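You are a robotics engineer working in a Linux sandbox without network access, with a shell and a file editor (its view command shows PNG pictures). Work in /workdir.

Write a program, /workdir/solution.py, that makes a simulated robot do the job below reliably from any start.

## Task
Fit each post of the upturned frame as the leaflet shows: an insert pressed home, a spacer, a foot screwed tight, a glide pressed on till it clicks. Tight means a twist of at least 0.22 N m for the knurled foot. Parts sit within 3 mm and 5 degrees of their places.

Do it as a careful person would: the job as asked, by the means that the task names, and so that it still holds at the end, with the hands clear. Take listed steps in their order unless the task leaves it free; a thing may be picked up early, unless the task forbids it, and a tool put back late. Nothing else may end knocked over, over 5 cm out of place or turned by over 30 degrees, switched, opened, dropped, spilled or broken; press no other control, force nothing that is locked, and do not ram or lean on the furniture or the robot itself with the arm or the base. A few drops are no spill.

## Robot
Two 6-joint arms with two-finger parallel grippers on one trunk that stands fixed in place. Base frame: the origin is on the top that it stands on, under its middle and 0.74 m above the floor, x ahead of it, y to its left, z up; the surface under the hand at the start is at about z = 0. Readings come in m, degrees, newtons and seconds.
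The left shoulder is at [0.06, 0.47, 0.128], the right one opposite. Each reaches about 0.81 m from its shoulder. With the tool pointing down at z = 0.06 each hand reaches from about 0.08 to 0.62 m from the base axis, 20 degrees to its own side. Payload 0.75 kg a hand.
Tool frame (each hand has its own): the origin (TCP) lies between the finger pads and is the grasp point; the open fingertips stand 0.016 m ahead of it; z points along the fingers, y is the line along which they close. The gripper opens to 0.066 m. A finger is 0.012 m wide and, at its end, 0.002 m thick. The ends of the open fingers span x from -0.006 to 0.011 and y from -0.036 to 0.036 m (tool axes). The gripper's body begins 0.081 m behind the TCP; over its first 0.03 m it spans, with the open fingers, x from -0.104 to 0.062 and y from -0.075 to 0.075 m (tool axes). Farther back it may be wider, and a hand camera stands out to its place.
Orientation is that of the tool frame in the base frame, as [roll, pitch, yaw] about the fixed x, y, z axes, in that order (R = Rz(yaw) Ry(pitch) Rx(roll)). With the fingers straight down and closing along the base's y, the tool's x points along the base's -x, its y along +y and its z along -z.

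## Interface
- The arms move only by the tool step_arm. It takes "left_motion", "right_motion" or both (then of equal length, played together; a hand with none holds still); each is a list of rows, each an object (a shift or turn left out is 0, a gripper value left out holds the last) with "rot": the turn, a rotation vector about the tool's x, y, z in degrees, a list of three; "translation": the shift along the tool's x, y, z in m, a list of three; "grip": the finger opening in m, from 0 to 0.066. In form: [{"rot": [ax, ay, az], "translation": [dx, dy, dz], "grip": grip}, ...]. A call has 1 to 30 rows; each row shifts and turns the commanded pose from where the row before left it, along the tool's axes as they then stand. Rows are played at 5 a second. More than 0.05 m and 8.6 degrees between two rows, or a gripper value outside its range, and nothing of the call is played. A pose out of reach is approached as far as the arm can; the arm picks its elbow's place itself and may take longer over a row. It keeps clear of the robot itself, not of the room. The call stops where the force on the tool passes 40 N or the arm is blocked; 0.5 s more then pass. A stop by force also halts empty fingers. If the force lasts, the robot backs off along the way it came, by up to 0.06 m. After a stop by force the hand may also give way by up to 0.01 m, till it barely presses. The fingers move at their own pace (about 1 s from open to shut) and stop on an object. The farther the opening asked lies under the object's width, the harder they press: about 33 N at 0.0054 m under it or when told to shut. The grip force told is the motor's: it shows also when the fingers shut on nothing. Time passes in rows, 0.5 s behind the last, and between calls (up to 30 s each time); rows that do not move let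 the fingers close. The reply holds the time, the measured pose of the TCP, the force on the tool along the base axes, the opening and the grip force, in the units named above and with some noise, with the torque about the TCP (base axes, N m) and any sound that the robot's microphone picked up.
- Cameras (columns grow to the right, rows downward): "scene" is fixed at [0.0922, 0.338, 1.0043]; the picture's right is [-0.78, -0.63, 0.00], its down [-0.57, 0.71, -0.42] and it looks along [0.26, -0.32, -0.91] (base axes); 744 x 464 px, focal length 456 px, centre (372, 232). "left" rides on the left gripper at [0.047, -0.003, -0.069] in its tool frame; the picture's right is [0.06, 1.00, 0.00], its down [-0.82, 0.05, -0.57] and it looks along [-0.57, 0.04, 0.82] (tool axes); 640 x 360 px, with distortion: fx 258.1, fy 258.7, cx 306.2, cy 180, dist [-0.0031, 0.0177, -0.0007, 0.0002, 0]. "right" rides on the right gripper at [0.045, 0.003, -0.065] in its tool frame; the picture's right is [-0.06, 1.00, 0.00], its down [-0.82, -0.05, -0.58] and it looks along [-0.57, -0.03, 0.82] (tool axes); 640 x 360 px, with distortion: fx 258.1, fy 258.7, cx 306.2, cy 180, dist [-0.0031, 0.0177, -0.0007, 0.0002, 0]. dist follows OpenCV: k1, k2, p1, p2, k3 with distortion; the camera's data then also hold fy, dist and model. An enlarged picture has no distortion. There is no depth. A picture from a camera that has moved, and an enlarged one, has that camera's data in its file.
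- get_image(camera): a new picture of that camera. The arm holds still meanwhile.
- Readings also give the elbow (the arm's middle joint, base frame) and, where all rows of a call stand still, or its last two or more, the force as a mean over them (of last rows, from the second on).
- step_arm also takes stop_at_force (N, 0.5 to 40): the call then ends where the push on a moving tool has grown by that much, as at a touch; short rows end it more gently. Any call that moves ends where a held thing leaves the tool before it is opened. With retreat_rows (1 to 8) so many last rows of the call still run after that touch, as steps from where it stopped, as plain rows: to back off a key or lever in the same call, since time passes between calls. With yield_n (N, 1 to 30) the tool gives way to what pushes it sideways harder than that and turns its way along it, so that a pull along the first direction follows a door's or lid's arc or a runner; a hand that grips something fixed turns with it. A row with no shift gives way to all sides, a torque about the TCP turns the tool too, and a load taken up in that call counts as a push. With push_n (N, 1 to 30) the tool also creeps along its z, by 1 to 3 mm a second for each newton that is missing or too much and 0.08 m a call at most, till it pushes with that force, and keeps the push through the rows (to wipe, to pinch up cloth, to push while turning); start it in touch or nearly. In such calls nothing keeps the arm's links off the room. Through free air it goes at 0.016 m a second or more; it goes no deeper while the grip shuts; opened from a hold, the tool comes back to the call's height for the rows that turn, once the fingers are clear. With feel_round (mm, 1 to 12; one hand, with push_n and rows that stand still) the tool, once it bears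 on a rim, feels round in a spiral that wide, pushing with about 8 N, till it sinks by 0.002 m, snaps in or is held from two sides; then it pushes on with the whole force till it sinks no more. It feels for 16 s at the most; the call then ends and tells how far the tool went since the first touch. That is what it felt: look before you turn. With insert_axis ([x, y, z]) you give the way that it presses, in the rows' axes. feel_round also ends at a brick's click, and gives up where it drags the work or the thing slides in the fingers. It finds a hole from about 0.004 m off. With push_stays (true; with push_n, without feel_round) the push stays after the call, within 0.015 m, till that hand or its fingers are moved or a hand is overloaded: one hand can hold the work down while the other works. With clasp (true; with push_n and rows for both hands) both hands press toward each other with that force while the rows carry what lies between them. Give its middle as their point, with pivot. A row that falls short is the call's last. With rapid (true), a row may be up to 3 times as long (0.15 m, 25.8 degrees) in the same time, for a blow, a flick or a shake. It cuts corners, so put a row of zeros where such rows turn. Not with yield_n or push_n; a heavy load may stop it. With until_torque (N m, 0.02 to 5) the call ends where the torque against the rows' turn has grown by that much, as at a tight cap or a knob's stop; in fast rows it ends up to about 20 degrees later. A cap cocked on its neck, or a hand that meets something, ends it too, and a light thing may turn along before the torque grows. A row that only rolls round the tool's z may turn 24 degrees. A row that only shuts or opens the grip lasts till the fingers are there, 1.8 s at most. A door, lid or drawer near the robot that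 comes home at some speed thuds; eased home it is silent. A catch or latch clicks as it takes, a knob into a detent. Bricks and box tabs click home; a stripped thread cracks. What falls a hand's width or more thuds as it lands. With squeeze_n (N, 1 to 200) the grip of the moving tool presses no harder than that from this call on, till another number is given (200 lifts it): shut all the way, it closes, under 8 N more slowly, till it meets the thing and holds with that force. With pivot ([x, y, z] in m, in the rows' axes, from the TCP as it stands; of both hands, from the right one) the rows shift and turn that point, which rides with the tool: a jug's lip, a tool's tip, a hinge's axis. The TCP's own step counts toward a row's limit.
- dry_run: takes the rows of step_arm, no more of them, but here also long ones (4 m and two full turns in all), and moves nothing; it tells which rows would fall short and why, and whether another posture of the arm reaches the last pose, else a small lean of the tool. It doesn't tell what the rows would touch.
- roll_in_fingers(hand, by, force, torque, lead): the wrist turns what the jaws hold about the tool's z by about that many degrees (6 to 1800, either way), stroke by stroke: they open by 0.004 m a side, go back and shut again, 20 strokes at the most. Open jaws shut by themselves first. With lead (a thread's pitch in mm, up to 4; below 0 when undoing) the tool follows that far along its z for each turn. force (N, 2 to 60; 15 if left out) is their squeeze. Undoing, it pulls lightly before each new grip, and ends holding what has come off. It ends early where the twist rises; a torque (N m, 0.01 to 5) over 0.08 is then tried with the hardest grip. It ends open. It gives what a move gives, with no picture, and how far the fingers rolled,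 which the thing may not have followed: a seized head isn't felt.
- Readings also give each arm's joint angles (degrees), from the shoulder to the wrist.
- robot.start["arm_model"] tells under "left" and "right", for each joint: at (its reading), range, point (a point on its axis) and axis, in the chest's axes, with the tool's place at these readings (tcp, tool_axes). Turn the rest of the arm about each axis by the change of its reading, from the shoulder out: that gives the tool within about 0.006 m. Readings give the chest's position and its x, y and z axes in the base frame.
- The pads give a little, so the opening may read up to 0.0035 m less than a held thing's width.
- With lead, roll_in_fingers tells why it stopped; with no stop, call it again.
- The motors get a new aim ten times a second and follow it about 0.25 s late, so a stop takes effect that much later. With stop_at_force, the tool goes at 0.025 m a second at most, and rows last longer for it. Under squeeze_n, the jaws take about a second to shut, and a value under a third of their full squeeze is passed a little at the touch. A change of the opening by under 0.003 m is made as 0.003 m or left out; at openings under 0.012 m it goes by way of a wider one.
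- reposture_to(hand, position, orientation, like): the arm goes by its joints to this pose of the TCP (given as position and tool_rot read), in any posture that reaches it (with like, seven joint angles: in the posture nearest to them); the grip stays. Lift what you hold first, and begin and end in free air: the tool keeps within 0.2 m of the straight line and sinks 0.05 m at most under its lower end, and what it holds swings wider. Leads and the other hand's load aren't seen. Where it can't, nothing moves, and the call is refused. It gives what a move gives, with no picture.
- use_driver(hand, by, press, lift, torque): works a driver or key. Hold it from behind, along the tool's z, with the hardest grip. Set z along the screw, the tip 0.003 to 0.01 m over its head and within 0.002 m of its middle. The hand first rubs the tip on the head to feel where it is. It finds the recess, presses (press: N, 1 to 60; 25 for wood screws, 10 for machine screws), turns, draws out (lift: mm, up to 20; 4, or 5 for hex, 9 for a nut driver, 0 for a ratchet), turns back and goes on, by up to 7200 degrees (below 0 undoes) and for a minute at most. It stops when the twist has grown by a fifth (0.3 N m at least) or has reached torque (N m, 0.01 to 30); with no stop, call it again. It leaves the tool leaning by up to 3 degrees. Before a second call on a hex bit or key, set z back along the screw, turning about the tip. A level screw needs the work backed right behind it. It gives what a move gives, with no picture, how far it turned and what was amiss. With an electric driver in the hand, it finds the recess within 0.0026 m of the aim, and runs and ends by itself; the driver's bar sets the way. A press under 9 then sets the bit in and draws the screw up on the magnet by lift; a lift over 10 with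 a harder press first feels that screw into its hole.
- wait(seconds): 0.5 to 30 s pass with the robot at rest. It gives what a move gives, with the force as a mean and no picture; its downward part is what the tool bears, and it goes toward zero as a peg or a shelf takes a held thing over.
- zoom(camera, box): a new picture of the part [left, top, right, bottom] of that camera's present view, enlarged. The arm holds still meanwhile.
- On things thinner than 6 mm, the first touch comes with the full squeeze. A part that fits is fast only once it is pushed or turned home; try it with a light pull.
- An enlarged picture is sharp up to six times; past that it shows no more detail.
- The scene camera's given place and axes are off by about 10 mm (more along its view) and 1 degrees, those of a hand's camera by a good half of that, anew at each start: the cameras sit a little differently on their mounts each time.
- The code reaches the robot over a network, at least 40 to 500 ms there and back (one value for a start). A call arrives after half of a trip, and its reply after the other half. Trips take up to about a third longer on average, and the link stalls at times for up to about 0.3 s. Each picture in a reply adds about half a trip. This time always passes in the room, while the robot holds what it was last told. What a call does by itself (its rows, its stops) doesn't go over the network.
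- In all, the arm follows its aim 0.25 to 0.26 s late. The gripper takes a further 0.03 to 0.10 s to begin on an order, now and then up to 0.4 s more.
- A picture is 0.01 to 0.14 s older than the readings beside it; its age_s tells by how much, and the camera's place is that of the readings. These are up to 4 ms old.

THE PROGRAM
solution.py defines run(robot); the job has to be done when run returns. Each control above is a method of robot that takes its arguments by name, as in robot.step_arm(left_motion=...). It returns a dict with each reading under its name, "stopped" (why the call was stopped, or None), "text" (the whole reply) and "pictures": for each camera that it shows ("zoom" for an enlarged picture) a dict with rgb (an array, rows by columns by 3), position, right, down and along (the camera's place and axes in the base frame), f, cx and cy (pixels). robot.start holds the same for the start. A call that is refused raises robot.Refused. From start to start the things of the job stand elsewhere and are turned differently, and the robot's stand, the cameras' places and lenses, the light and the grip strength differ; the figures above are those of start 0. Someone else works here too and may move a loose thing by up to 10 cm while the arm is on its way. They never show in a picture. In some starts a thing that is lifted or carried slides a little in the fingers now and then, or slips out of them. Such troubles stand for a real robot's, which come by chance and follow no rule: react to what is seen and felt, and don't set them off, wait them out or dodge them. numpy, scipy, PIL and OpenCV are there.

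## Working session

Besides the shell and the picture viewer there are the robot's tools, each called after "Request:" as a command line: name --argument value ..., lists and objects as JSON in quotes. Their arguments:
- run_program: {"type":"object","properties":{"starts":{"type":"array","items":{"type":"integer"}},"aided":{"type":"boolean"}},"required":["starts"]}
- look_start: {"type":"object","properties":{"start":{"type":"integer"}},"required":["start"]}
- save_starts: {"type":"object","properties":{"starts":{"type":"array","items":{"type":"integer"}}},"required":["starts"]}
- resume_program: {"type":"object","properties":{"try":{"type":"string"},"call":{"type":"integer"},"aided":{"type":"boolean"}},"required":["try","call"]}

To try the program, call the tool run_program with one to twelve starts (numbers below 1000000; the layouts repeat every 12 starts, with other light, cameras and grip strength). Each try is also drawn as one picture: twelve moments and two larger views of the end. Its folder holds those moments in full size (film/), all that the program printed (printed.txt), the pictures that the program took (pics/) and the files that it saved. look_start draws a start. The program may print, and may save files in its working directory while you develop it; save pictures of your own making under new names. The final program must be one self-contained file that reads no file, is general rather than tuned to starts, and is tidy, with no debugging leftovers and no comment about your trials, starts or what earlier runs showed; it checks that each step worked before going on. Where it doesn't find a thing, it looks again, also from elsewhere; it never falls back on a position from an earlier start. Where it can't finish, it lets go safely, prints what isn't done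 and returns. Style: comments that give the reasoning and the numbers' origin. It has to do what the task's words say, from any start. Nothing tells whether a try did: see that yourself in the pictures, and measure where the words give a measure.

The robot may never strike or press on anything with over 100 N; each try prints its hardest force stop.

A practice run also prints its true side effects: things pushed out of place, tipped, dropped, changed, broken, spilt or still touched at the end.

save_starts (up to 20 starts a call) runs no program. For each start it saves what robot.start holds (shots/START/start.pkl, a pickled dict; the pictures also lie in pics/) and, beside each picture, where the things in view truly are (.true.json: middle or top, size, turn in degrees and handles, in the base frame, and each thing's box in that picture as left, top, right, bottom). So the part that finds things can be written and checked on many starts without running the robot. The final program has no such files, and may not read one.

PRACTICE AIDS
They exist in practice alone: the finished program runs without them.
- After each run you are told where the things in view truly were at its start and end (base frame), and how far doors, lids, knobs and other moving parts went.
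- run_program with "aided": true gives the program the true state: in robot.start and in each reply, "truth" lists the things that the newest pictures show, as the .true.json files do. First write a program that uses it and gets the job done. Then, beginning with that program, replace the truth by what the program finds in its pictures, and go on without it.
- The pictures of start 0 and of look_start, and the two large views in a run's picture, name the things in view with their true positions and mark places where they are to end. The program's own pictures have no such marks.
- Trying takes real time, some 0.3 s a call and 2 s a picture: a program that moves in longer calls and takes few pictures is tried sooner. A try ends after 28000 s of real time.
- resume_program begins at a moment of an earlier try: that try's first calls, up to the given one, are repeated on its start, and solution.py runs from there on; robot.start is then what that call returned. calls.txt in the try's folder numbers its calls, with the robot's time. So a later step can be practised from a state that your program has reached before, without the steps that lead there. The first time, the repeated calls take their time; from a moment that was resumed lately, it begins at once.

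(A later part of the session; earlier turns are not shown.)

```bash
cd /workdir/dev; cat src/70_hands.py 2>/dev/null || ls src
```

```text
# ---------------------------------------------------------------------------
# Taking and carrying parts
# ---------------------------------------------------------------------------

TIP_CORNERS = FINGERTIP + np.array([[5.5, 0, 0], [-5.5, 0, 0]]) * MM
STEEPEST = 52 * DEG      # tilted more, the hand's camera would meet the table
PLAY = 22 * MM           # how much wider than a part the fingers open round it
TIGHT_PLAY = 11 * MM     # the same where there is little room
# Angles between the fingers and a part's axis at which it can be stood upright, and handed over.
STANDING_HOLDS = np.array([0, 10, 20, 30, 40, 50, -20]) * DEG
HANDING_HOLDS = np.array([180, -160, -140, 160, 110, -110, 130, -125, 90, -90]) * DEG
ALL_HOLDS = np.arange(-180, 180, 5) * DEG


def hold_for(kind, angle, deeper=0.0):
    """A part's pose in the tool frame if the fingers come at its band so far off its axis."""
    tool = turn_y(np.pi - angle)
    tip = kind.middle + max(5 * MM, kind.middle[2] - kind.tips) * tool[:3, 2]
    if np.cos(angle) > 0.1:
        tip[2] = max(tip[2], kind.tips + TIP_CORNERS[:, 0].std() * abs(np.sin(angle)))
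    return inverse(shift(*tip - deeper * UP) @ tool @ shift(*-FINGERTIP))


class Load:
    """A part in a hand; `hold` is its pose in the tool frame."""

    def __init__(self, arm, part, hold):
        self.arm, self.kind, self.hold = arm, part.kind, hold
        # Held from above it can be stood upright; else it can only be laid down the way it lay.
        self.upright = lean(hold) > 120 * DEG
        self.lean = 0 if self.upright else min(self.kind.leans, key=lambda angle: abs(angle - lean(part.pose)))

    def part(self, tool=None):
        part = Part(self.kind, (self.arm.tool if tool is None else tool) @ self.hold)
        if self.kind is GLIDES:
            part.shape = glide_shape(min(self.arm.opening, self.kind.width) / MM)
        return part

    def spheres(self):
        rim = place(self.hold, self.kind.skin[::6])
        return np.c_[rim, np.full(len(rim), 1 * MM)]

    def is_held(self):
        # The pads give, so the opening reads up to 3.5 mm under the width.
        return -6 * MM < self.arm.opening - self.kind.width < 2 * MM

    def sight(self):
        """Look, and correct the hold: the part can slide and pitch between the pads. Gives the view."""
        if not self.is_held():
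            raise Trouble(f"the {self.kind.name} has slipped out of the fingers")
        view = self.arm.look()
        tool = self.arm.tool_at(view.joints)
        fit = sight(view, self.part(tool), tool @ shift(*FINGERTIP),
                    spread((1.5, 1, 1.5), (1.5, 1.5, 2)), spread((4, 0.7, 5), (1, 8, 1)))
        about=tool@shift(*FINGERTIP); P('  load',self.arm.link.robot.n,round(fit.quality,2),fit.count,(to_vector(inverse(about)@fit.pose@inverse(tool@self.hold)@about)*[1e3,1e3,1e3,57,57,57]).round(1)) #D
        if fit.quality > 0.5:
            self.hold = inverse(tool) @ fit.pose
        return view


class Way:
    """A tool pose that has a part at its place, and the joint angles to look at that place from."""

    def __init__(self, arm, hold, tool, look, cost, play=PLAY):
        self.arm, self.hold, self.tool, self.look, self.cost, self.play = arm, hold, tool, look, cost, play


def look_joints(arm, tool, height):
    """Joint angles back along the fingers, from which the camera sees the place of a tool pose."""
    # An empty hand has it in mid picture; a load has to be moved out of the line of sight.
    aside = -15 * MM if arm.load else 5 * MM
    pivot = shift(*tool[:3, 3]) @ turn_z(heading(tool[:3, 3] - arm.shoulder))
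    for swing in np.array([0, 8, 16]) * DEG:
        joints = arm.joints_for(pivot @ turn_y(-swing) @ inverse(pivot) @ tool @ shift(aside, 0, -height))
        if joints is not None:
            return joints
    return None


def headroom(tool, floor):
    """By how much a tool pose has to be raised for the fingertips to stay above a height."""
    return max(0, floor - place(tool, TIP_CORNERS)[:, 2].min())


def tool_for(at, hold, spin):
    """The tool pose that has a part at a pose, spun about its axis; the fingertips stay off the table."""
    tool = at @ turn_z(spin) @ inverse(hold)
    return shift(z=headroom(tool, 2.5 * MM)) @ tool


def nearest_tool(kind, at, hold, near):
    """Of the tool poses that have a part at a pose, the one most like another."""
    spins = np.arange(0, 360, 1 if kind.round else 90) * DEG
    return tool_for(at, hold, max(spins, key=lambda spin: np.trace(
        (at @ turn_z(spin) @ inverse(hold))[:3, :3].T @ near[:3, :3])))


def best_way(room, arm, kind, at, hold, ignore=(), cramped=False):
    """The best way in which an arm can come down to have a part at a pose, or None.

    Where it is cramped, the search is finer, the fingers open less, and half the margin has to do.
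    """
    step, play, least_gap = (5, TIGHT_PLAY, -BODY_MARGIN / 2) if cramped else (15, PLAY, 2 * MM)
    options = []
    for spin in np.arange(0, 360, step if kind.round else 90) * DEG:
        tool = tool_for(at, hold, spin)
        if abs(tool[2, 1]) < np.sin(12 * DEG) and -tool[2, 2] > np.cos(STEEPEST):
            path = [arm.joints_for(tool), arm.joints_for(shift(z=kind.travel + 12 * MM) @ tool)]
            if path[0] is not None and path[1] is not None:
                path.append(look_joints(arm, tool, kind.travel + 55 * MM))
                if path[2] is not None and np.abs(np.diff(path, axis=0)).max() < 40 * DEG:
                    options.append((tool, path))
    if not options:
        return None
    gaps = room.clearance(arm, [joints for _, path in options for joints in path],
                          kind.width + play, ignore).reshape(-1, 3).min(axis=1)
    # Room to spare counts most; then steep fingers, an unrolled forearm and a bent elbow, which
    # keep the arm exact. Places where the fingers have met something before count against a way.
    found = [Way(arm, hold, tool, path[2],
                 max(0, 18 - gap / MM) + (np.pi - lean(tool)) / DEG / 5 + abs(path[0][3]) / DEG / 6
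                 + abs(path[0][5]) / DEG / 40 + max(0, 30 - path[1][2] / DEG) / 2
                 + sum(40 * (tool[:3, 1] @ other[:3, 1]) ** 2 for other in room.balked if distance(tool, other) < 30 * MM),
                 play)
             for (tool, path), gap in zip(options, gaps) if gap > least_gap]
    return min(found, key=lambda way: way.cost, default=None)


def ways_by_hold(room, kind, at, angles, ignore=(), cramped=False):
    """The best way for each arm and angle of hold that has one."""
    found = {(arm, angle): best_way(room, arm, kind, at, hold_for(kind, angle), ignore, cramped)
             for arm in room.arms for angle in angles}
    return {key: way for key, way in found.items() if way}


def is_allowed(room, way, opening):
    """Near its own body, the robot has to be asked whether it will take a way."""
    arm = way.arm
    if min(thing.gap(way.tool[:3, 3]) for thing in room.robot) > 80 * MM:
        return True
    return arm.is_allowed([way.look, arm.solve_true(shift(z=-2 * MM) @ way.tool, way.look)], opening)


def ways_to_take(room, part):
    """Ways to take a part from the table by arm and angle of hold, of the most convenient sort."""
    if part.failed_grasps < 3:
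        for angles, cramped in (STANDING_HOLDS, False), (HANDING_HOLDS, False), (ALL_HOLDS, True):
            ways = ways_by_hold(room, part.kind, part.pose, angles, [part], cramped)
            keys = sorted(ways, key=lambda key: ways[key].cost)[:2 * len(STANDING_HOLDS)]
            ways = {key: ways[key] for key in keys if is_allowed(room, ways[key], part.kind.width + ways[key].play)}
            if ways:
                return ways
    return {}


def grasp(arm, part, squeeze=None):
    """Shut the fingers on a part that lies between them; the pads centre it and set it square."""
    kind, seen = part.kind, inverse(arm.tool) @ part.pose
    x, _, z = place(seen, kind.middle)
    load = Load(arm, part, shift(x, 0, z) @ turn_y(np.arctan2(seen[0, 2], seen[2, 2])) @ shift(*-kind.middle))
    arm.grip(0, squeeze_n=squeeze or kind.squeeze)
    P('  gripped',arm.opening,arm.reading('finger_force')) #D
    if not load.is_held():
        raise Trouble(f"the fingers closed to {arm.opening / MM:.0f} mm, not on the {kind.name}")
    return load


def release(arm, way):
    """Open the fingers, and rise clear of the part to where it can be seen."""
    kind, arm.load = arm.load.kind, None
    arm.grip(kind.width + way.play)
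    arm.go(shift(z=25 * MM) @ arm.tool_at(arm.goal))
    arm.follow([way.look], 0.6)


def pick_up(way, part, tool):
    """From the way's look, come down to a tool pose, grip a part there and lift it."""
    arm, above = way.arm, shift(z=part.kind.travel + 12 * MM) @ tool
    arm.go(above, pace=0.6)
    arm.come_down_to(tool, 1.3 * MM)
    arm.load = grasp(arm, part)
    arm.go(above, pace=0.3)
    arm.follow([way.look], 0.6)
    return arm.load


def look_closely(room, way, part, radius=14 * MM):
    """Go to the way's look and correct a loose part's pose; someone may have moved it."""
    room.travel(way.arm, way.look)
    seen = find_part([way.arm.look()], part.kind, part.middle, room.tall_things(), radius, contrast=0.2)
    room.lost_at = part.middle
    if seen is None:
        room.loose.remove(part)
        raise Trouble(f"the {part.kind.name} is no longer where it was")
    P(' take',way.arm.link.robot.n,part.kind.name,way.arm.side,(part.middle*1e3).round(),round((np.pi-lean(way.hold))/DEG),round(way.cost),round(way.play*1e3),round(seen.score,2),((seen.middle-part.middle)*1e3).round(1),round(lean(seen.pose)/DEG,1)) #D
    part.pose = seen.pose


def take(room, way, part):
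    """Look at a part on the table from near by, and pick it up."""
    arm, kind = way.arm, part.kind
    arm.grip(kind.width + way.play)
    part.failed_grasps += 1
    room.balked.append(way.tool)
    look_closely(room, way, part)
    tool = nearest_tool(kind, part.pose, way.hold, way.tool)
    if np.abs(to_vector(inverse(way.tool) @ tool)[3:]).max() > 15 * DEG or distance(way.tool, tool) > 8 * MM:
        room.balked.pop()
        raise Trouble(f"the {kind.name} lies differently now")
    try:
        return pick_up(way, part, tool)
    finally:
        # Once the fingers have held it, it is no longer there, whatever has happened since.
        if arm.load:
            room.balked.pop()
            room.loose.remove(part)


def way_to_nudge(room, part):
    """A way to set the shut fingertips on or behind a part, and a stroke that gains it room."""
    kind, random = part.kind, np.random.default_rng(len(room.balked))
    others = [thing for thing in room.robot + room.unexplored + room.tall_things() + room.loose if thing is not part]
    skin = place(part.pose, kind.skin)
    top = skin[skin[:, 2] > skin[:, 2].max() - 1 * MM].mean(axis=0)
    has_hole = kind in (INSERTS, SPACERS) and abs(part.pose[2, 2]) > 0.9

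    def rate(numbers):
        direction, azimuth, tilt, roll, on_top, side = numbers
        arm, along = room.arms[int(side > 0)], turn_z(direction)[:3, 0]
        stroke, behind = 30 * MM * along, ((part.middle - skin) @ along).max() + 8 * MM
        tip = top if on_top > 0 else [*(part.middle - behind * along)[:2], 6 * MM]
        tool = shift(*tip) @ tool_attitude(azimuth, tilt) @ turn_x(roll) @ shift(*-FINGERTIP)
        if arm.joints_for(tool) is None or lean(tool) < np.pi - STEEPEST:
            return None
        path = [arm.joints_for(move @ tool) for move in (shift(z=25 * MM), np.eye(4), shift(*stroke))]
        path.append(look_joints(arm, tool, 60 * MM))
        if any(joints is None for joints in path) or np.abs(np.diff(path, axis=0)).max() > 40 * DEG:
            return None
        gaps = np.min([thing.gap(part.middle + np.outer(np.linspace(0, 1, 5), stroke)) for thing in others], axis=0)
        if gaps[1:].min() < min(gaps[0], kind.width) - 1 * MM:
            return None
        # The hand's room counts more than the part's gain. A tip on top takes it along for sure only
        # if it hooks into a hole.
        room_left = room.clearance(arm, path, 0, [part]).min()
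        cost = (3 * max(0, 12 - room_left / MM) - (min(gaps[-1], 60 * MM) - min(gaps[0], 60 * MM)) / MM
                + 15 * (on_top > 0 and not has_hole)
                + sum(10 for other in room.balked if np.abs(other - tool).max() < 0.15))
        return Way(arm, np.eye(4), tool, path[3], cost), stroke, room_left, numbers

    # Ways are drawn at random, and then again and again round the best so far.
    found, drawn = [], random.uniform(-1, 1, (2500, 6)) * [np.pi, np.pi, 45 * DEG, 30 * DEG, 1, 1]
    for _ in range(4):
        found = sorted(found + list(filter(None, map(rate, drawn))), key=lambda entry: entry[0].cost)
        drawn = [numbers + random.normal(size=6) * [12, 12, 6, 6, 0, 0] * DEG
                 for *_, numbers in found[:30] for _ in range(8)]
    for way, stroke, room_left, _ in found[:300:6]:
        if room_left > 2 * MM and is_allowed(room, way, 0):
            return way, stroke
    return None, None


def nudge(room, part):
    """Shift a part that the fingers cannot get round to where there is more room."""
    way, stroke = way_to_nudge(room, part)
    if way is None:
        # It is looked for afresh, in case it lies otherwise than it seemed.
        room.loose.remove(part)
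        room.lost_at = part.middle
        raise Trouble(f"no hand can get at the {part.kind.name}")
    arm, before = way.arm, part.middle
    room.balked.append(way.tool)
    arm.grip(0, squeeze_n=15)
    look_closely(room, way, part)
    tool = shift(*(part.middle - before)[:2]) @ way.tool
    P(' nudge',arm.link.robot.n,round(way.cost),((place(tool,FINGERTIP)-part.middle)*1e3).round(),(stroke*1e3).round(),round(lean(tool)/DEG)) #D
    arm.go(shift(z=25 * MM) @ tool, pace=0.6)
    arm.come_down_to(shift(z=4 * MM) @ tool, 1 * MM)
    arm.sink_to(shift(z=-2 * MM) @ tool)
    arm.go(shift(*stroke) @ arm.tool_at(arm.goal), pace=0.1, stop_at_force=20)
    arm.back_off()
    part.pose, part.failed_grasps = shift(*0.7 * stroke) @ part.pose, 0
    look_closely(room, way, part, radius=28 * MM)


def hand_spheres(tool, opening):
    spheres = np.vstack([finger_spheres(opening), HAND_BODY])
    return place(tool, spheres[:, :3]), spheres[:, 3]


def meeting(room, load, taker):
    """Where two hands can meet with their fingers crossed: joint angles of the giver, and a way for the taker."""
    kind, giver, hold = load.kind, load.arm, hold_for(load.kind, 0)
    options = []
    for x, spin, cross in itertools.product((0.28, 0.36), np.arange(0, 360, 15) * DEG, (1, -1)):
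        # The part is held high between the arms, with its upper end towards the taker.
        at = shift(x, 0, 0.34) @ turn_x(-np.sign(taker.shoulder[1]) * np.pi / 2) @ turn_z(spin) @ shift(*-kind.middle)
        giving = at @ inverse(load.hold)
        taking = at @ turn_z(heading(load.hold[1, :2]) + (1 + cross) * np.pi / 2) @ inverse(hold)
        postures = [giver.joints_for(giving), taker.joints_for(taking), look_joints(taker, taking, 60 * MM)]
        if all(joints is not None for joints in postures) and np.abs(postures[1] - postures[2]).max() < 40 * DEG:
            (first, first_radii), (second, second_radii) = (hand_spheres(tool, kind.width + PLAY) for tool in (giving, taking))
            gap = min((np.linalg.norm(first[:, None] - second, axis=2) - first_radii[:, None] - second_radii).min(),
                      *room.clearance(giver, postures[:1], OPEN), *room.clearance(taker, postures[1:], OPEN))
            cost = max(0, 15 - gap / MM) + sum(abs(joints[3]) + abs(joints[5]) for joints in postures) / DEG / 60
            if gap > 2 * MM:
                options.append((postures[0], Way(taker, hold, taking, postures[2], cost)))
    if not options:
        raise Trouble(f"the hands cannot meet to turn the {kind.name} over")
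    return min(options, key=lambda option: option[1].cost)


def hand_over(room, load):
    """Pass a part that is held from below or from the side to the other hand, which takes it from above."""
    kind, giver = load.kind, load.arm
    taker = room.arms[1 - room.arms.index(giver)]
    joints, way = meeting(room, load, taker)
    room.travel(giver, joints)
    taker.grip(kind.width + PLAY)
    room.move(taker, way.look)
    load.sight()
    part = load.part()
    # Each arm's errors were measured with the hand pointing down; here they are larger.
    fit = sight(taker.look(), part, part.pose @ shift(*kind.middle),
                spread((3, 3, 3), (2, 2, 3)), spread((7, 7, 4), (2, 2, 3)))
    P('  meet',taker.link.robot.n,round(way.cost),round(fit.quality,2),(to_vector(inverse(part.pose)@fit.pose)*[1e3,1e3,1e3,57,57,57]).round(1),(joints/DEG).round(),(way.look/DEG).round()) #D
    if fit.quality < 0.55:
        raise Trouble(f"the {taker.side} camera does not make out the {kind.name} in the other hand")
    part.pose = fit.pose
    tool = nearest_tool(kind, part.pose, way.hold, way.tool)
    try:
        taker.go(tool @ shift(z=-25 * MM))
        taker.come_down_to(tool, 1.3 * MM, back=-tool[:3, 2])
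        taker.load, giver.load = grasp(taker, part), None
    finally:
        # Whichever hand is empty now lets go and draws straight back.
        empty = taker if giver.load else giver
        empty.grip(kind.width + PLAY)
        empty.go(empty.tool_at(empty.goal) @ shift(z=-70 * MM))
    room.park(giver)
    taker.load.sight()
    return taker.load
```

```bash
cd /workdir/dev; cat src/80_job.py
```

```text
# ---------------------------------------------------------------------------
# The job
# ---------------------------------------------------------------------------

PITCH = 1.5 * MM       # of the feet's M10 thread; 4 turns take up the 6 mm that a foot stands proud
OFF_CENTRE = 2.5 * MM  # a part that is seen farther from its post's axis has missed its place
STEPS = 40             # the most steps that are spent on one kind of part
TIGHT = 0.35           # N m; 0.22 are asked for, and the joints' friction blurs the reading by 0.1


class Post:
    """One of the frame's posts and the kinds of part on it.

    The newest part is `loose` until it has been seen to sit right and has been fastened. Till then
    it stands `proud` of its seat; `snapped` and `binds` tell what fastening it has shown so far.
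    """

    def __init__(self, room, at):
        self.room, self.at = room, at
        self.kinds, self.parts = [], []
        self.settle()

    def settle(self):
        self.proud, self.loose, self.snapped, self.binds = 0.0, False, False, False

    def seat(self, kind):
        return self.room.frame.pose @ self.at @ shift(z=kind.seat)

    def heights(self):
        return [(kind, kind.seat + self.proud * (kind is self.kinds[-1])) for kind in self.kinds]

    def has(self, kind):
        return kind in self.kinds and not (kind is self.kinds[-1] and self.loose)

    def add(self, kind):
        self.kinds.append(kind)
        self.proud, self.loose = kind.proud, True
        self.parts.append(Part(kind, shift(z=self.proud) @ self.seat(kind)))
        self.room.fitted.append(self.parts[-1])

    def lose_top(self):
        self.room.lost_at = self.seat(self.kinds.pop())[:3, 3]
        self.room.fitted.remove(self.parts.pop())
        self.settle()


class Job:
    def __init__(self, robot):
        self.link = Link(robot)
        self.arms = [Arm(self.link, "left"), Arm(self.link, "right")]
        self.room = Room(self.arms)
        self.survey = Survey(self.room)
        self.posts = [Post(self.room, at) for at in POST_PLACES]
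        self.troubled = self.frame_in_doubt = False

    # -- Keeping track of the frame

    def update_frame(self, at):
        self.room.frame.pose = at
        for post in self.posts:
            post.parts = [Part(kind, at @ post.at @ shift(z=height)) for kind, height in post.heights()]
        self.room.fitted = [part for post in self.posts for part in post.parts]

    def sight_post(self, view, post, blockers=()):
        """The foot of a post as a near view shows it, by the frame and what is fast on it."""
        shape, blockers = FRAME, list(blockers)
        for each in self.posts:
            for (kind, height), part in zip(each.heights(), each.parts):
                # Until its foot is tight, a spacer can lie 2 mm aside on the rim of its recess.
                if each.has(FEET if kind is SPACERS else kind):
                    shape = shape.joined(kind.shape, each.at @ shift(z=height))
                else:
                    blockers.append(part)
        frame = self.room.frame.pose
        top = frame @ post.at @ shift(z=POST_TOP)
        fit = sight(view, Thing(shape, frame), top, spread((3, 3, 1), (0.3, 0.3, 1)),
                    spread((6, 6, 1), (0.3, 0.3, 2)), blockers, good=0.78)
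        P('  post',self.link.robot.n,round(fit.quality,2),fit.count,(to_vector(inverse(top)@fit.pose@inverse(frame)@top)*[1e3,1e3,1e3,57,57,57]).round(1)) #D
        if fit.quality < 0.5:
            self.frame_in_doubt = True
            raise Trouble("the frame is not where it was")
        top = place(fit.pose @ post.at, [0, 0, POST_TOP])
        upright = shift(*top[:2]) @ turn_z(heading(fit.pose[:, 0]))
        self.update_frame(upright @ inverse(post.at))
        return shift(z=top[2] - POST_TOP) @ upright

    # -- Getting a part into the right hand

    def choose(self, kind, posts):
        """The post to serve next, the way to take a part for it (None if there is none), and the part."""
        room = self.room
        parts = [part for part in room.loose if part.kind is kind]
        outs = [ways_by_hold(room, kind, post.seat(kind), STANDING_HOLDS, post.parts) for post in posts]
        ins = [ways_to_take(room, part) for part in parts]
        # A hold that does not suit the post means setting the part down once on the way.
        plans = [[min(((way.cost + (out[key].cost if key in out else 50), way) for key, way in taking.items()),
                      key=lambda plan: plan[0], default=(1000, None)) for taking in ins] for out in outs]
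        pairs = [pair for pair in zip(*linear_sum_assignment([[cost for cost, _ in row] for row in plans]))
                 if plans[pair[0]][pair[1]][1]]
        P(' choose',[[round(c) for c,_ in row] for row in plans],[round(min((w.cost for w in o.values()),default=-1)) for o in outs]) #D
        if not pairs:
            return None, None, parts[0]
        # The most awkward post comes first, while the others are still low.
        row, column = max(pairs, key=lambda pair: min((way.cost for way in outs[pair[0]].values()), default=0))
        return posts[row], plans[row][column][1], parts[column]

    def ferry_places(self, load, post):
        """Ways to put a load on the bare table, where a hand that reaches the post can take it."""
        room, kind = self.room, load.kind
        onward = ways_by_hold(room, kind, post.seat(kind), STANDING_HOLDS, post.parts) if post else {}
        arms = [load.arm] + [min(onward.values(), key=lambda way: way.cost).arm] if onward else [load.arm]
        found = []
        for spot in self.survey.free_spots(arms):
            for azimuth in kind.azimuths(load.lean)[::3]:
                at = kind.resting(spot, load.lean, azimuth)
                way = best_way(room, load.arm, kind, at, load.hold)
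                costs = [way.cost + out.cost + again.cost for (arm, _), out in onward.items() if way
                         for again in [best_way(room, arm, kind, at, out.hold)] if again]
                if costs or (way and not onward):
                    found.append((min(costs, default=way.cost), way, at))
            if len(found) >= 8:
                break
        return [(way, at) for _, way, at in sorted(found, key=lambda entry: entry[0])]

    def set_down(self, load, post=None):
        """Put a load down on a spot that a last look shows to be bare."""
        arm, kind, room = load.arm, load.kind, self.room
        for way, at in self.ferry_places(load, post):
            # From straight above, the load would hide the spot.
            looks = [look_joints(arm, way.tool @ shift(y=aside), 70 * MM) for aside in (55 * MM, -55 * MM)]
            room.travel(arm, next((joints for joints in looks if joints is not None
                                   and room.clearance(arm, [joints], OPEN, load=load)[0] > 10 * MM), way.look))
            view = load.sight()
            P('  spot',(at[:2,3]*1e3).round(),round(way.cost),round(clutter(view, at[:3, 3], [load.part()]),3)) #D
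            if clutter(view, at[:3, 3], [load.part()]) < TIDY:
                break
            self.survey.views.append(view)
        else:
            raise Trouble(f"no place was found to set the {kind.name} down")
        tool = nearest_tool(kind, at, load.hold, way.tool)
        room.travel(arm, way.look)
        arm.go(shift(z=30 * MM) @ tool)
        arm.come_down_to(shift(z=3 * MM) @ tool, 1.3 * MM)
        arm.go(shift(z=-1.5 * MM) @ tool, pace=0.07)
        room.lost_at = at[:3, 3]
        release(arm, way)
        part = find_part([arm.look()], kind, at[:3, 3], room.tall_things(), 25 * MM, contrast=0.2)
        if part is None:
            raise Trouble(f"the {kind.name} has not stayed where it was set down")
        P('  stood',((part.pose[:3,3]-at[:3,3])*1e3).round(1),round(lean(part.pose)/DEG,1)) #D
        room.loose.append(part)

    # -- Fitting

    def wiggle(self, arm):
        """Rub a held part round lightly in a spiral, out to 2 mm and back, so that it drops in."""
        centre = arm.tool_at(arm.goal)
        centre = shift(z=max(0, arm.miss(centre)[2] - 2.5 * MM)) @ centre
        angles = np.linspace(0, 8 * np.pi, 41)
        radii = 2 * MM * np.sin(angles / 8)
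        arm.go(*[shift(radius * np.cos(angle), radius * np.sin(angle)) @ centre
                 for radius, angle in zip(radii, angles)])

    def lower(self, load, way, post, strict):
        """Bring a load down into its place on a post, as far as it goes freely; tells if it went in."""
        arm, kind = load.arm, load.kind
        self.room.travel(arm, way.look)
        view = load.sight()
        seat = self.sight_post(view, post, [load.part()]) @ shift(z=kind.seat)
        tool = nearest_tool(kind, seat, load.hold, way.tool)
        if np.abs(to_vector(inverse(way.tool) @ tool)[3:]).max() > 6 * DEG:
            return False
        arm.go(shift(z=kind.travel + 12 * MM) @ tool, pace=0.5)
        arm.come_down_to(shift(z=kind.travel + 2.5 * MM) @ tool, 0.5 * MM, tries=6, depth_counts=0.25)
        P('  over',self.link.robot.n,(arm.miss(tool)*1e3).round(1)) #D
        # Where the fingertips would meet the post first, the part falls the rest of the way.
        low = max(kind.proud, headroom(tool, kind.ledge + 0.5 * MM))
        self.link.heard = ""
        if not arm.sink_to(shift(z=low) @ tool):
            P('  in',(arm.miss(tool)*1e3).round(1),arm.reading('ft_force')) #D
            self.wiggle(arm)
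            arm.sink_to(shift(z=low) @ tool)
        P('  down',round(low*1e3,1),(arm.miss(tool)*1e3).round(1),arm.reading('ft_force')) #D
        # A part that has missed its opening is still at the height where it should have engaged.
        if strict and arm.miss(tool)[2] > (low + kind.travel) / 2:
            arm.back_off()
            return False
        return True

    def put_on(self, load, post):
        """Put a load onto a post; tells if that could be done as it is held."""
        arm, kind, room = load.arm, load.kind, self.room
        try:
            for attempt in range(3):
                way = best_way(room, arm, kind, post.seat(kind), load.hold, post.parts)
                if way is None:
                    return False
                room.balked.append(way.tool)
                # A spacer's recess has only 0.4 mm of play. If it stays on the rim, its foot seats it.
                if self.lower(load, way, post, strict=kind is not SPACERS or attempt == 0):
                    room.balked.pop()
                    post.add(kind)
                    post.snapped = self.link.has_snapped()
                    release(arm, way)
                    return True
            return False
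        finally:
            # A part that slips out above the post may have landed on it.
            if arm.load and not load.is_held() and distance(arm.tool, post.seat(kind)) < 0.15:
                post.add(kind)

    def inspect(self, view, post):
        """A post's newest part as it lies there, and whether that is askew."""
        kind = post.kinds[-1]
        seat = self.sight_post(view, post) @ shift(z=kind.seat)
        part = Part(kind, shift(z=post.proud) @ seat)
        about = part.pose @ shift(*kind.middle)
        # One view cannot tell higher from nearer, except for a part that is centred on its post.
        fit = sight(view, part, about, spread((0.1, 0.1, 3), (0.3, 0.3, 0.5)), spread((0.1, 0.1, 6), (0.3, 0.3, 0.5)))
        free = sight(view, part, about, spread((2, 2, 2), (4, 4, 3)), spread((6, 6, 4), (12, 12, 10)))
        P('  top',self.link.robot.n,kind.name,*[(round(f.quality,2),round(colour_match(view, kind, f.pose, contrast=0),2),(np.r_[place(f.pose,kind.middle)-place(seat,kind.middle),lean(f.pose)/DEG*1e-3]*1e3).round(1).tolist()) for f in (fit,free)],tr(self.link.robot,post)) #D
        if free.quality > fit.quality + 0.15:
            fit = free
        part.pose = fit.pose
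        offset = part.middle - place(seat, kind.middle)
        # What lies under a missing part has like edges, but another colour. An insert is as dark as
        # its post, except for its brass bush.
        match = (1 - sample(darkness(view), view.project(place(part.pose, BUSH))).mean() if kind is INSERTS
                 else colour_match(view, kind, part.pose, contrast=0))
        P('  match',round(float(match),2)) #D
        if fit.quality < 0.5 or match < 0.55 or offset[2] < -6 * MM:
            post.lose_top()
            raise Trouble(f"the {kind.name} is not on its post")
        post.proud = max(offset[2], 0)
        return part, np.linalg.norm(offset[:2]) > OFF_CENTRE or lean(part.pose) > 12 * DEG

    def attend(self, post):
        """Fasten the part that lies on a post; if it is askew, take it off and give it as a load."""
        kind = post.kinds[-1]
        ways = ways_by_hold(self.room, kind, post.seat(kind), STANDING_HOLDS, post.parts)
        if not ways:
            raise Trouble(f"no hand can get at the {kind.name} on its post")
        way = min(ways.values(), key=lambda way: way.cost)
        way.arm.grip(kind.width + PLAY)
        self.room.travel(way.arm, way.look)
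        part, askew = self.inspect(way.arm.look(), post)
        if askew or post.binds and kind is not FEET and post.proud > kind.proud + 3 * MM:
            return self.take_back(post, way, part)
        if kind is FEET:
            self.screw(post)
        elif kind is not SPACERS and not post.snapped:
            self.push_home(post, way, part)
        post.settle()
        return None

    def take_back(self, post, way, part):
        tool = shift(*part.middle - place(post.seat(part.kind), part.kind.middle)) @ way.tool
        self.room.balked.append(way.tool)
        try:
            return pick_up(way, part, shift(z=headroom(tool, part.kind.ledge + 2 * MM)) @ tool)
        finally:
            if way.arm.load:
                post.lose_top()

    def push_home(self, post, way, part):
        """Press a part from above with the fingertips, harder and harder, until it is heard to snap in."""
        arm, kind = way.arm, part.kind
        # So far apart, the tips bear on the floor of an insert's recess, either side of its thread.
        arm.grip(15 * MM)
        top = place(part.pose, [0, 0, kind.height - 3 * MM * (kind is INSERTS)])
        corners = place(way.tool, TIP_CORNERS)
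        # Of tilted tips, only the lower corners touch.
        lowest = corners[:, 2].min()
        touch = np.average(corners, axis=0, weights=np.exp((lowest - corners[:, 2]) / (3 * MM)))
        tool = shift(*top - [*touch[:2], lowest]) @ way.tool
        arm.go(shift(z=25 * MM) @ tool)
        arm.come_down_to(shift(z=6 * MM) @ tool, 1 * MM)
        self.link.heard = ""
        arm.sink_to(shift(z=kind.proud - max(post.proud, kind.proud)) @ tool)
        for _ in range(10):
            # Push fits take up to 25 N, the reading includes some friction, and the robot stops at 40 N.
            felt = np.linalg.norm(arm.reading("ft_force"))
            if self.link.has_snapped() or felt > 34:
                break
            # A joint that sticks and then slips makes the force jump, so the steps stay small.
            arm.press(arm.pressing + min(36 - felt, 6 if felt > 12 else 10))
            P('   press',round(arm.pressing),arm.reading('ft_force'),(arm.miss(arm.tool_at(arm.goal))*1e3).round(1)) #D
            if not arm.pressing:
                break
        arm.press(0)
        post.snapped = self.link.has_snapped()
        arm.back_off()
        arm.grip(kind.width + PLAY)
        arm.follow([way.look], 0.6)
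        _, askew = self.inspect(arm.look(), post)
        # If it stays silent twice, it may have gone home earlier, which its height tells.
        if askew or not (post.snapped or post.binds and post.proud < kind.proud / 2):
            post.binds, post.snapped = True, False
            self.room.balked.append(way.tool)
            raise Trouble(f"the {kind.name} does not snap in")

    def sweep(self, post):
        """The arm, hold and range of spins (from the highest) for the best strokes round a foot."""
        options, seat = [], post.seat(FEET)
        for arm, angle in itertools.product(self.arms, np.array([0, 12, 18, 24, 30, 38]) * DEG):
            # Upright, the foot's axis goes on the wrist's, so that no other joint has to move.
            hold = hold_for(FEET, angle, 2 * MM) if angle else shift(-FINGERTIP[0]) @ hold_for(FEET, 0, 3 * MM)
            run = []
            for spin in np.arange(360, -360, -10) * DEG:
                tool = tool_for(seat, hold, spin)
                low, high = arm.joints_for(tool), arm.joints_for(shift(z=FEET.proud + 8 * MM) @ tool)
                if (low is None or high is None or abs(low[3]) > 50 * DEG
                        or self.room.clearance(arm, [low], FEET.width + PLAY, post.parts)[0] < 8 * MM):
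                    run = []
                    continue
                run = [(spin, low, high)] if run and np.abs(low - run[-1][1]).max() > 25 * DEG else run + [(spin, low, high)]
                # Upright, only the wrist turns. Tilted, the whole arm swings and strays from the circle.
                run = run[-10:] if angle else run[-19:]
                middle = run[len(run) // 2]
                look = look_joints(arm, tool_for(seat, hold, middle[0]), 70 * MM)
                above = arm.joints_for(shift(z=FEET.proud + 20 * MM) @ tool_for(seat, hold, middle[0]), spare=4.5 * DEG)
                if len(run) > 4 and look is not None and above is not None:
                    cost = (200 / len(run) + angle / DEG / 4 + abs(middle[1][3]) / DEG / 3 + abs(middle[1][5]) / DEG / 40
                            + max(0, 30 - min(each[2][2] for each in run) / DEG) / 2)
                    options.append((Way(arm, hold, tool_for(seat, hold, middle[0]), look, cost), [each[0] for each in run]))
        if not options:
            raise Trouble("no hand can get round the foot to turn it")
        return min(options, key=lambda option: option[0].cost)

    def screw(self, post):
        """Turn a foot clockwise, stroke by stroke, until it twice resists with the torque asked for."""
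        way, spins = self.sweep(post)
        arm, middle = way.arm, len(spins) // 2
        arm.grip(FEET.width + PLAY)
        self.room.travel(arm, way.look)
        foot, _ = self.inspect(arm.look(), post)
        seat = shift(*foot.middle[:2], foot.pose[2, 3] - post.proud) @ pose(post.seat(FEET)[:3, :3])
        P(' screw',arm.side,round((np.pi-lean(way.hold))/DEG),len(spins),round(way.cost)) #D

        def tool(index):
            return tool_for(shift(z=post.proud) @ seat, way.hold, spins[index])

        def swing(first, last, **options):
            arm.regain_aim()
            step = 1 if last > first else -1
            return arm.go(*map(tool, range(first, last + step, step)), **options)

        arm.go(shift(z=20 * MM) @ tool(middle))
        arm.come_down_to(tool(middle), 1 * MM)
        turned, resisted, reached = 0.0, 0, middle
        if post.binds:
            # A thread that has started askew is freed by turning it back.
            swing(reached, len(spins) - 1, pace=1.2)
            grasp(arm, post.parts[-1])
            swing(len(spins) - 1, 0, pace=0.6)
            arm.grip(FEET.width + PLAY)
            reached = 0
        while resisted < 2:
            if turned > 2 * np.pi * (FEET.proud / PITCH + 2):
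                break
            swing(reached, 0, pace=1.2)
            P('   at',(arm.miss(tool(0))*1e3).round(1)) #D
            if np.linalg.norm(arm.miss(tool(0))[:2]) > 2.5 * MM:
                arm.come_down_to(tool(0), 1.5 * MM)
            # The stop comes 0.25 s late, so fast strokes get a grip that slips before a thread strips.
            closing = resisted or 2 * np.pi * post.proud / PITCH < spins[0] - spins[-1] + 30 * DEG
            grasp(arm, post.parts[-1], None if closing else 15)
            before = arm.tool
            reply = swing(0, len(spins) - 1, pace=0.3 if closing else 1.0, until_torque=TIGHT)
            stroke = (heading(before[:, 1]) - heading(arm.tool[:, 1]) + np.pi / 2) % (2 * np.pi) - np.pi / 2
            P('   stroke',self.link.robot.n,round(stroke/DEG),round((turned+stroke)/DEG),(arm.miss(tool(-1))*1e3).round(1),arm.reading('ft_force'),arm.reading('torque')) #D
            arm.grip(FEET.width + PLAY)
            turned += stroke
            post.proud = max(post.proud - PITCH * stroke / (2 * np.pi), 0)
            reached = int(np.clip(stroke / (10 * DEG), 0, len(spins) - 1))
            resisted = 0 if not reply["stopped"] else resisted + 1 if stroke < 25 * DEG else 1
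        swing(reached, middle, pace=1.2)
        arm.go(shift(z=20 * MM) @ tool(middle))
        arm.follow([way.look], 0.6)
        self.inspect(arm.look(), post)
        post.binds = post.proud > 1.2 * MM
        if post.binds:
            raise Trouble(f"the foot stays {post.proud / MM:.1f} mm above its seat")
        if resisted < 2:
            raise Trouble("the foot turns on without getting tight")

    # -- The order of work

    def step(self, kind, posts):
        """Do the next thing that brings the posts nearer to having their parts of a kind."""
        post = next((post for post in posts if kind in post.kinds), None)
        # A part that would not go home is seen afresh on the table; it may be upside down.
        suspect = post and post.binds
        if post:
            load = self.attend(post)
        else:
            if not any(part.kind is kind for part in self.room.loose):
                self.survey.search(kind)
            post, way, part = self.choose(kind, posts)
            load = take(self.room, way, part) if way else nudge(self.room, part)
        if load and not load.upright:
            load = hand_over(self.room, load)
        if load and (suspect or not self.put_on(load, post)):
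            self.set_down(load, post)

    def recover(self):
        """After trouble: get both hands empty and clear, and find the frame again if need be."""
        for arm in self.arms:
            if arm.load and not arm.load.is_held():
                self.room.lost_at, arm.load = arm.tool[:3, 3], None
            if not arm.parked:
                if not arm.load:
                    arm.grip(min(max(arm.opening + 8 * MM, 30 * MM), OPEN))
                arm.back_off()
        if self.frame_in_doubt:
            self.update_frame(self.survey.find_frame_again())
            self.frame_in_doubt = False
        for arm in self.arms:
            if arm.load:
                self.set_down(arm.load)
        self.troubled = False

    def fit_all(self, kind):
        """Fit a kind of part to every post that is ready for it."""
        ready = [post for post in self.posts if all(map(post.has, KINDS[:KINDS.index(kind)]))]
        searches = 0
        # Each post takes up to three steps (ferry, put on, fasten); the rest are for setbacks.
        for _ in range(STEPS):
            posts = [post for post in ready if not post.has(kind)]
            if not posts or searches > 2:
                break
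            try:
                if self.troubled:
                    self.recover()
                self.step(kind, posts)
                CK(self) #D
            except Trouble as trouble:
                print(f"Setback: {trouble}.")
                P('TROUBLE',self.link.robot.n,trouble) #D
                self.troubled = True
                if isinstance(trouble, NotFound):
                    # What is nowhere on the table may have landed on a post, so those are looked at.
                    searches += 1
                    for post in posts:
                        post.add(kind)

    def work(self):
        self.survey.explore()
        for kind in KINDS:
            find_parts(self.room, kind, self.survey.views, self.survey.views, 4)
        P(self.link.robot.n,'survey',len(self.survey.views),''.join(p.kind.name[0] for p in self.room.loose)); CK(self); ST0(self) #D
        for kind in KINDS:
            self.fit_all(kind)

    def finish(self):
        """Get both hands empty and clear, whatever has happened, and tell what is not done."""
        self.frame_in_doubt = False
        for action in [self.recover] * 2 + [functools.partial(self.room.park, arm) for arm in self.arms]:
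            try:
                action()
            except Trouble as trouble:
                print(f"While clearing the hands: {trouble}.")
        for number, post in enumerate(self.posts, 1):
            missing = [kind.name for kind in KINDS if not post.has(kind)]
            if missing:
                print(f"Not done on post {number}: {', '.join(missing)}.")


def run(robot):
    robot=Rec(robot) #D
    job = Job(robot)
    try:
        job.work()
    except Exception as trouble:
        print(f"Giving up: {trouble}.")
        P(traceback.format_exc()) #D
    job.finish()
    P('end',robot.n,job.link.readings.get('time'),round(time.time()-robot.t0),round(time.process_time()),__import__('resource').getrusage(0).ru_maxrss//1000) #D
```

```bash
cd /workdir/dev; cat src/65_parts.py
```

```text
# ---------------------------------------------------------------------------
# Finding parts
# ---------------------------------------------------------------------------

def greyness(view):
    _, red, yellow = np.moveaxis(shades(view), 2, 0)
    return ramp(np.maximum(red, yellow), 0.7, 0.45)


def looks_plastic(view):
    return greyness(view) * ramp(shades(view)[..., 0], 0.85, 0.7)


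def looks_steel(view):
    return greyness(view) * ramp(shades(view)[..., 0], 0.55, 0.7)


def looks_brass(view):
    brightness, red, yellow = np.moveaxis(shades(view), 2, 0)
    # Where it mirrors the lamp it is overexposed, and loses its redness first.
    return np.maximum(ramp(yellow, 1.25, 1.5) * ramp(red / np.maximum(yellow, 0.1), 1.2, 0.95),
                      ramp(brightness, 1.2, 1.4) * ramp(yellow - red, 0.2, 0.5))


def looks_red(view):
    return ramp(shades(view)[..., 1], 2.0, 2.8) * ramp(shades(view)[..., 0], 0.2, 0.35)


class Kind:
    """A sort of part; lengths in mm, from its lower end.

    It is held with `squeeze` newtons by a band that is `width` across and lies between two
    heights. A part can slide by up to 9 mm in the fingers, so their tips go down as far as `tips`.
    `leans` are the angles (degrees) by which its axis can rest off the vertical, the usual one
    first. Once fitted it stands at `seat` above the table. It starts to engage `travel` above
    that, and goes down freely until it is `proud` above it. Fingers that are shut on it meet what
    it goes onto at the height `ledge` above the table.
    """

    def __init__(self, name, shape, colour, width, band, tips, leans, seat, travel, proud, ledge, squeeze=200):
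        self.name, self.shape, self.colour, self.round = name, shape, colour, shape is not INSERT
        self.width, self.tips, self.squeeze = width * MM, tips * MM, squeeze
        self.seat, self.travel, self.proud, self.ledge = seat * MM, travel * MM, proud * MM, ledge * MM
        self.middle = np.array([0, 0, np.mean(band) * MM])
        self.skin = np.vstack([place(solid.at, solid.ring(end, 2 * MM)[0])
                               for solid in shape.solids for end in solid.ends])
        self.height, self.leans = self.skin[:, 2].max(), np.array(leans) * DEG

    def resting(self, spot, angle, azimuth):
        """Its pose on the table with the middle of its band over a spot."""
        attitude = turn_z(azimuth) @ turn_y(angle) @ shift(*-self.middle)
        return shift(*spot[:2], -place(attitude, self.skin)[:, 2].min()) @ attitude

    def azimuths(self, angle):
        if abs(np.sin(angle)) > 0.1:
            return np.arange(0, 360, 15) * DEG
        return [0] if self.round else np.arange(0, 90, 10) * DEG


INSERTS = Kind("insert", INSERT, looks_plastic, width=38, band=(20, 29), tips=12, leans=(0, 180, 82),
               seat=100, travel=20, proud=1, ledge=120)
SPACERS = Kind("spacer", SPACER, looks_brass, width=26, band=(0, 12), tips=2.5, leans=(0, 90),
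               seat=126, travel=3, proud=0, ledge=129)
FEET = Kind("foot", FOOT, looks_steel, width=42, band=(22, 34), tips=21, leans=(0, 180, 54, 90),
            seat=120, travel=18, proud=6, ledge=129)
GLIDES = Kind("glide", GLIDE, looks_red, width=38.6, band=(0, 12), tips=2.5, leans=(0, 180, 90),
              seat=154, travel=6, proud=1, ledge=154, squeeze=5)
KINDS = [INSERTS, SPACERS, FEET, GLIDES]


class Part(Thing):
    """A part of some kind at a pose."""

    def __init__(self, kind, at):
        super().__init__(kind.shape, at)
        self.kind, self.failed_grasps = kind, 0

    @property
    def middle(self):
        return place(self.pose, self.kind.middle)


def sight(view, thing, about, near, far, blockers=(), good=0.92):
    """Fit a thing that should be within the spread `near` of its pose, but may be within `far`."""
    best = Fit([view], thing, near, about, blockers, windows=(6, 4, 2.5, 2, 1.5))
    if best.quality > good:
        return best
    # A fit finds edges only some pixels off, so it is also started from the best of many guesses.
    guesses = np.random.default_rng(0).normal(size=(4000, 6)) * far
    moves = np.tile(np.eye(4), (len(guesses), 1, 1))
    moves[:, :3, :3], moves[:, :3, 3] = Rotation.from_rotvec(guesses[:, 3:]).as_matrix(), guesses[:, :3]
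    moves = about @ moves @ inverse(about)
    bar = best.quality + 0.08
    for move in moves[np.argsort(-Edges(view, thing, blockers, spacing=5).agreement(moves))[:5]]:
        fit = Fit([view], thing, far, about, blockers, start=move @ thing.pose)
        if fit.quality > bar and fit.count > best.count / 2:
            best, bar = fit, fit.quality
    return best


def spread(shifts, turns):
    """Standard deviations of a pose, from mm and degrees."""
    return np.r_[np.array(shifts) * MM, np.array(turns) * DEG]


def colour_match(view, kind, at, blockers=(), contrast=1.0):
    """The share of the kind's colour within a part's outline, less `contrast` times that round it."""
    corners = view.project(place(at, kind.skin))
    low, high = np.maximum(corners.min(axis=0) - 6, 0), np.minimum(corners.max(axis=0) + 6, view.size - 1)
    if np.any(high <= low):
        return 0.0
    pixels = np.stack(np.meshgrid(*np.linspace(low, high, 30).T), -1).reshape(-1, 2)
    rays, back = view.rays(pixels), inverse(at)
    inside = np.isfinite(kind.shape.entry(place(back, view.eye), rays @ back[:3, :3].T))
    depth = place(inverse(view.pose), place(at, kind.middle))[2]
    rating = sample(kind.colour(view), pixels)
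    inner = rating[inside & view.shows(view.eye + rays * depth, blockers)]
    outer = rating[~inside & view.shows(view.on_level(pixels, 0), blockers)]
    return inner.sum() / max(len(inner), 20) - contrast * outer.sum() / max(len(outer), 20)


def blobs(view, kind, blockers):
    """Spots of the area over which the view shows a patch of the kind's colour and about its size."""
    mask = ((kind.colour(view) > 0.5) & (view.silhouette(blockers) == 0)).astype(np.uint8)
    mask = cv2.morphologyEx(mask, cv2.MORPH_CLOSE, np.ones((3, 3)))
    _, _, stats, centres = cv2.connectedComponentsWithStats(mask)
    if len(centres) < 2:
        return []
    spots = view.on_level(centres[1:], kind.middle[2])
    ranges = np.linalg.norm(spots - view.eye, axis=1)
    sizes = np.sqrt(stats[1:, cv2.CC_STAT_AREA]) * ranges / view.focal[0] / kind.width
    keep = (ranges < 0.6) & (sizes > 0.4) & (sizes < 2.2) & view.shows(spots, blockers)
    for axis, (low, high) in enumerate((AREA_X, AREA_Y)):
        keep &= (spots[:, axis] > low) & (spots[:, axis] < high)
    return list(spots[keep])


def nearest_views(views, kind, spot, blockers):
    """The three nearest views that show most of a part at this spot."""
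    skin = place(kind.resting(spot, 0, 0), kind.skin[::8])
    views = sorted((view for view in views if np.linalg.norm(view.eye - spot) < 0.6),
                   key=lambda view: np.linalg.norm(view.eye - spot))
    return list(itertools.islice((view for view in views if view.shows(skin, blockers).mean() > 0.7), 3))


def find_part(views, kind, spot, blockers, radius=14 * MM, contrast=1.0):
    """The part of a kind that lies on the table near a spot, however it lies; None if there is none."""
    step = 1.5 * np.linalg.norm(views[0].eye - spot) / views[0].focal[0]
    steps = np.arange(-radius, radius + step / 2, step)
    moves = np.array([shift(x, y) for x in steps for y in steps])
    # The share of edges found and the colour match add up to 1.35 and more for real parts, and to
    # 1.1 at most for tubes, print and shadows.
    best, best_score = None, 1.2
    for angle in kind.leans:
        guesses = []
        for azimuth in kind.azimuths(angle):
            guess = Part(kind, kind.resting(spot, angle, azimuth))
            edges = [Edges(view, guess, blockers) for view in views]
            scores = sum(each.agreement(moves) for each in edges) / (sum(len(each.points) for each in edges) + 10)
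            guesses.append((scores.max(), moves[scores.argmax()] @ guess.pose))
        for _, at in sorted(guesses, key=lambda guess: -guess[0])[:3]:
            # A foot in the block stands 4 mm higher and may lean by 5 degrees.
            slack = 3 if kind is FEET else 1
            spread = np.r_[5 * MM, 5 * MM, slack * MM, slack * DEG, slack * DEG, 10 * DEG]
            fit = Fit(views, Part(kind, at), spread, shift(*place(at, kind.middle)), blockers)
            score = fit.quality + np.mean([colour_match(view, kind, fit.pose, blockers, contrast) for view in views])
            # Upside down, a glide shows all that it does upright, and the rim of its hollow as well.
            score += 0.2 * (kind is GLIDES and np.cos(angle) < -0.9)
            if score > best_score:
                best, best_score = Part(kind, fit.pose), score
                best.score = score #D
        if best_score > 1.5 and kind is not GLIDES:
            break
    return best


def find_parts(room, kind, new_views, views, count):
    """Add up to so many parts of a kind that new views show to the room's loose things."""
    blockers = room.tall_things()
    spots = []
    for spot in (spot for view in new_views for spot in blobs(view, kind, blockers)):
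        if min(thing.gap(spot) for thing in room.robot + blockers + room.loose) > 8 * MM:
            near = nearest_views(views, kind, spot, blockers)
            matches = [colour_match(view, kind, kind.resting(spot, 0, 0), blockers) for view in near]
            if near and np.mean(matches) > 0.15:
                spots.append((np.mean(matches), spot, near))
    tried = []
    for _, spot, near in sorted(spots, key=lambda entry: -entry[0]):
        if (count > 0 and all(np.linalg.norm(spot - other) > 15 * MM for other in tried)
                and all(thing.gap(spot) > 8 * MM for thing in room.loose)):
            tried.append(spot)
            part = find_part(near, kind, spot, blockers)
            if part and all(thing.gap(part.middle) > 8 * MM for thing in room.loose):
                room.loose.append(part)
                count -= 1
```

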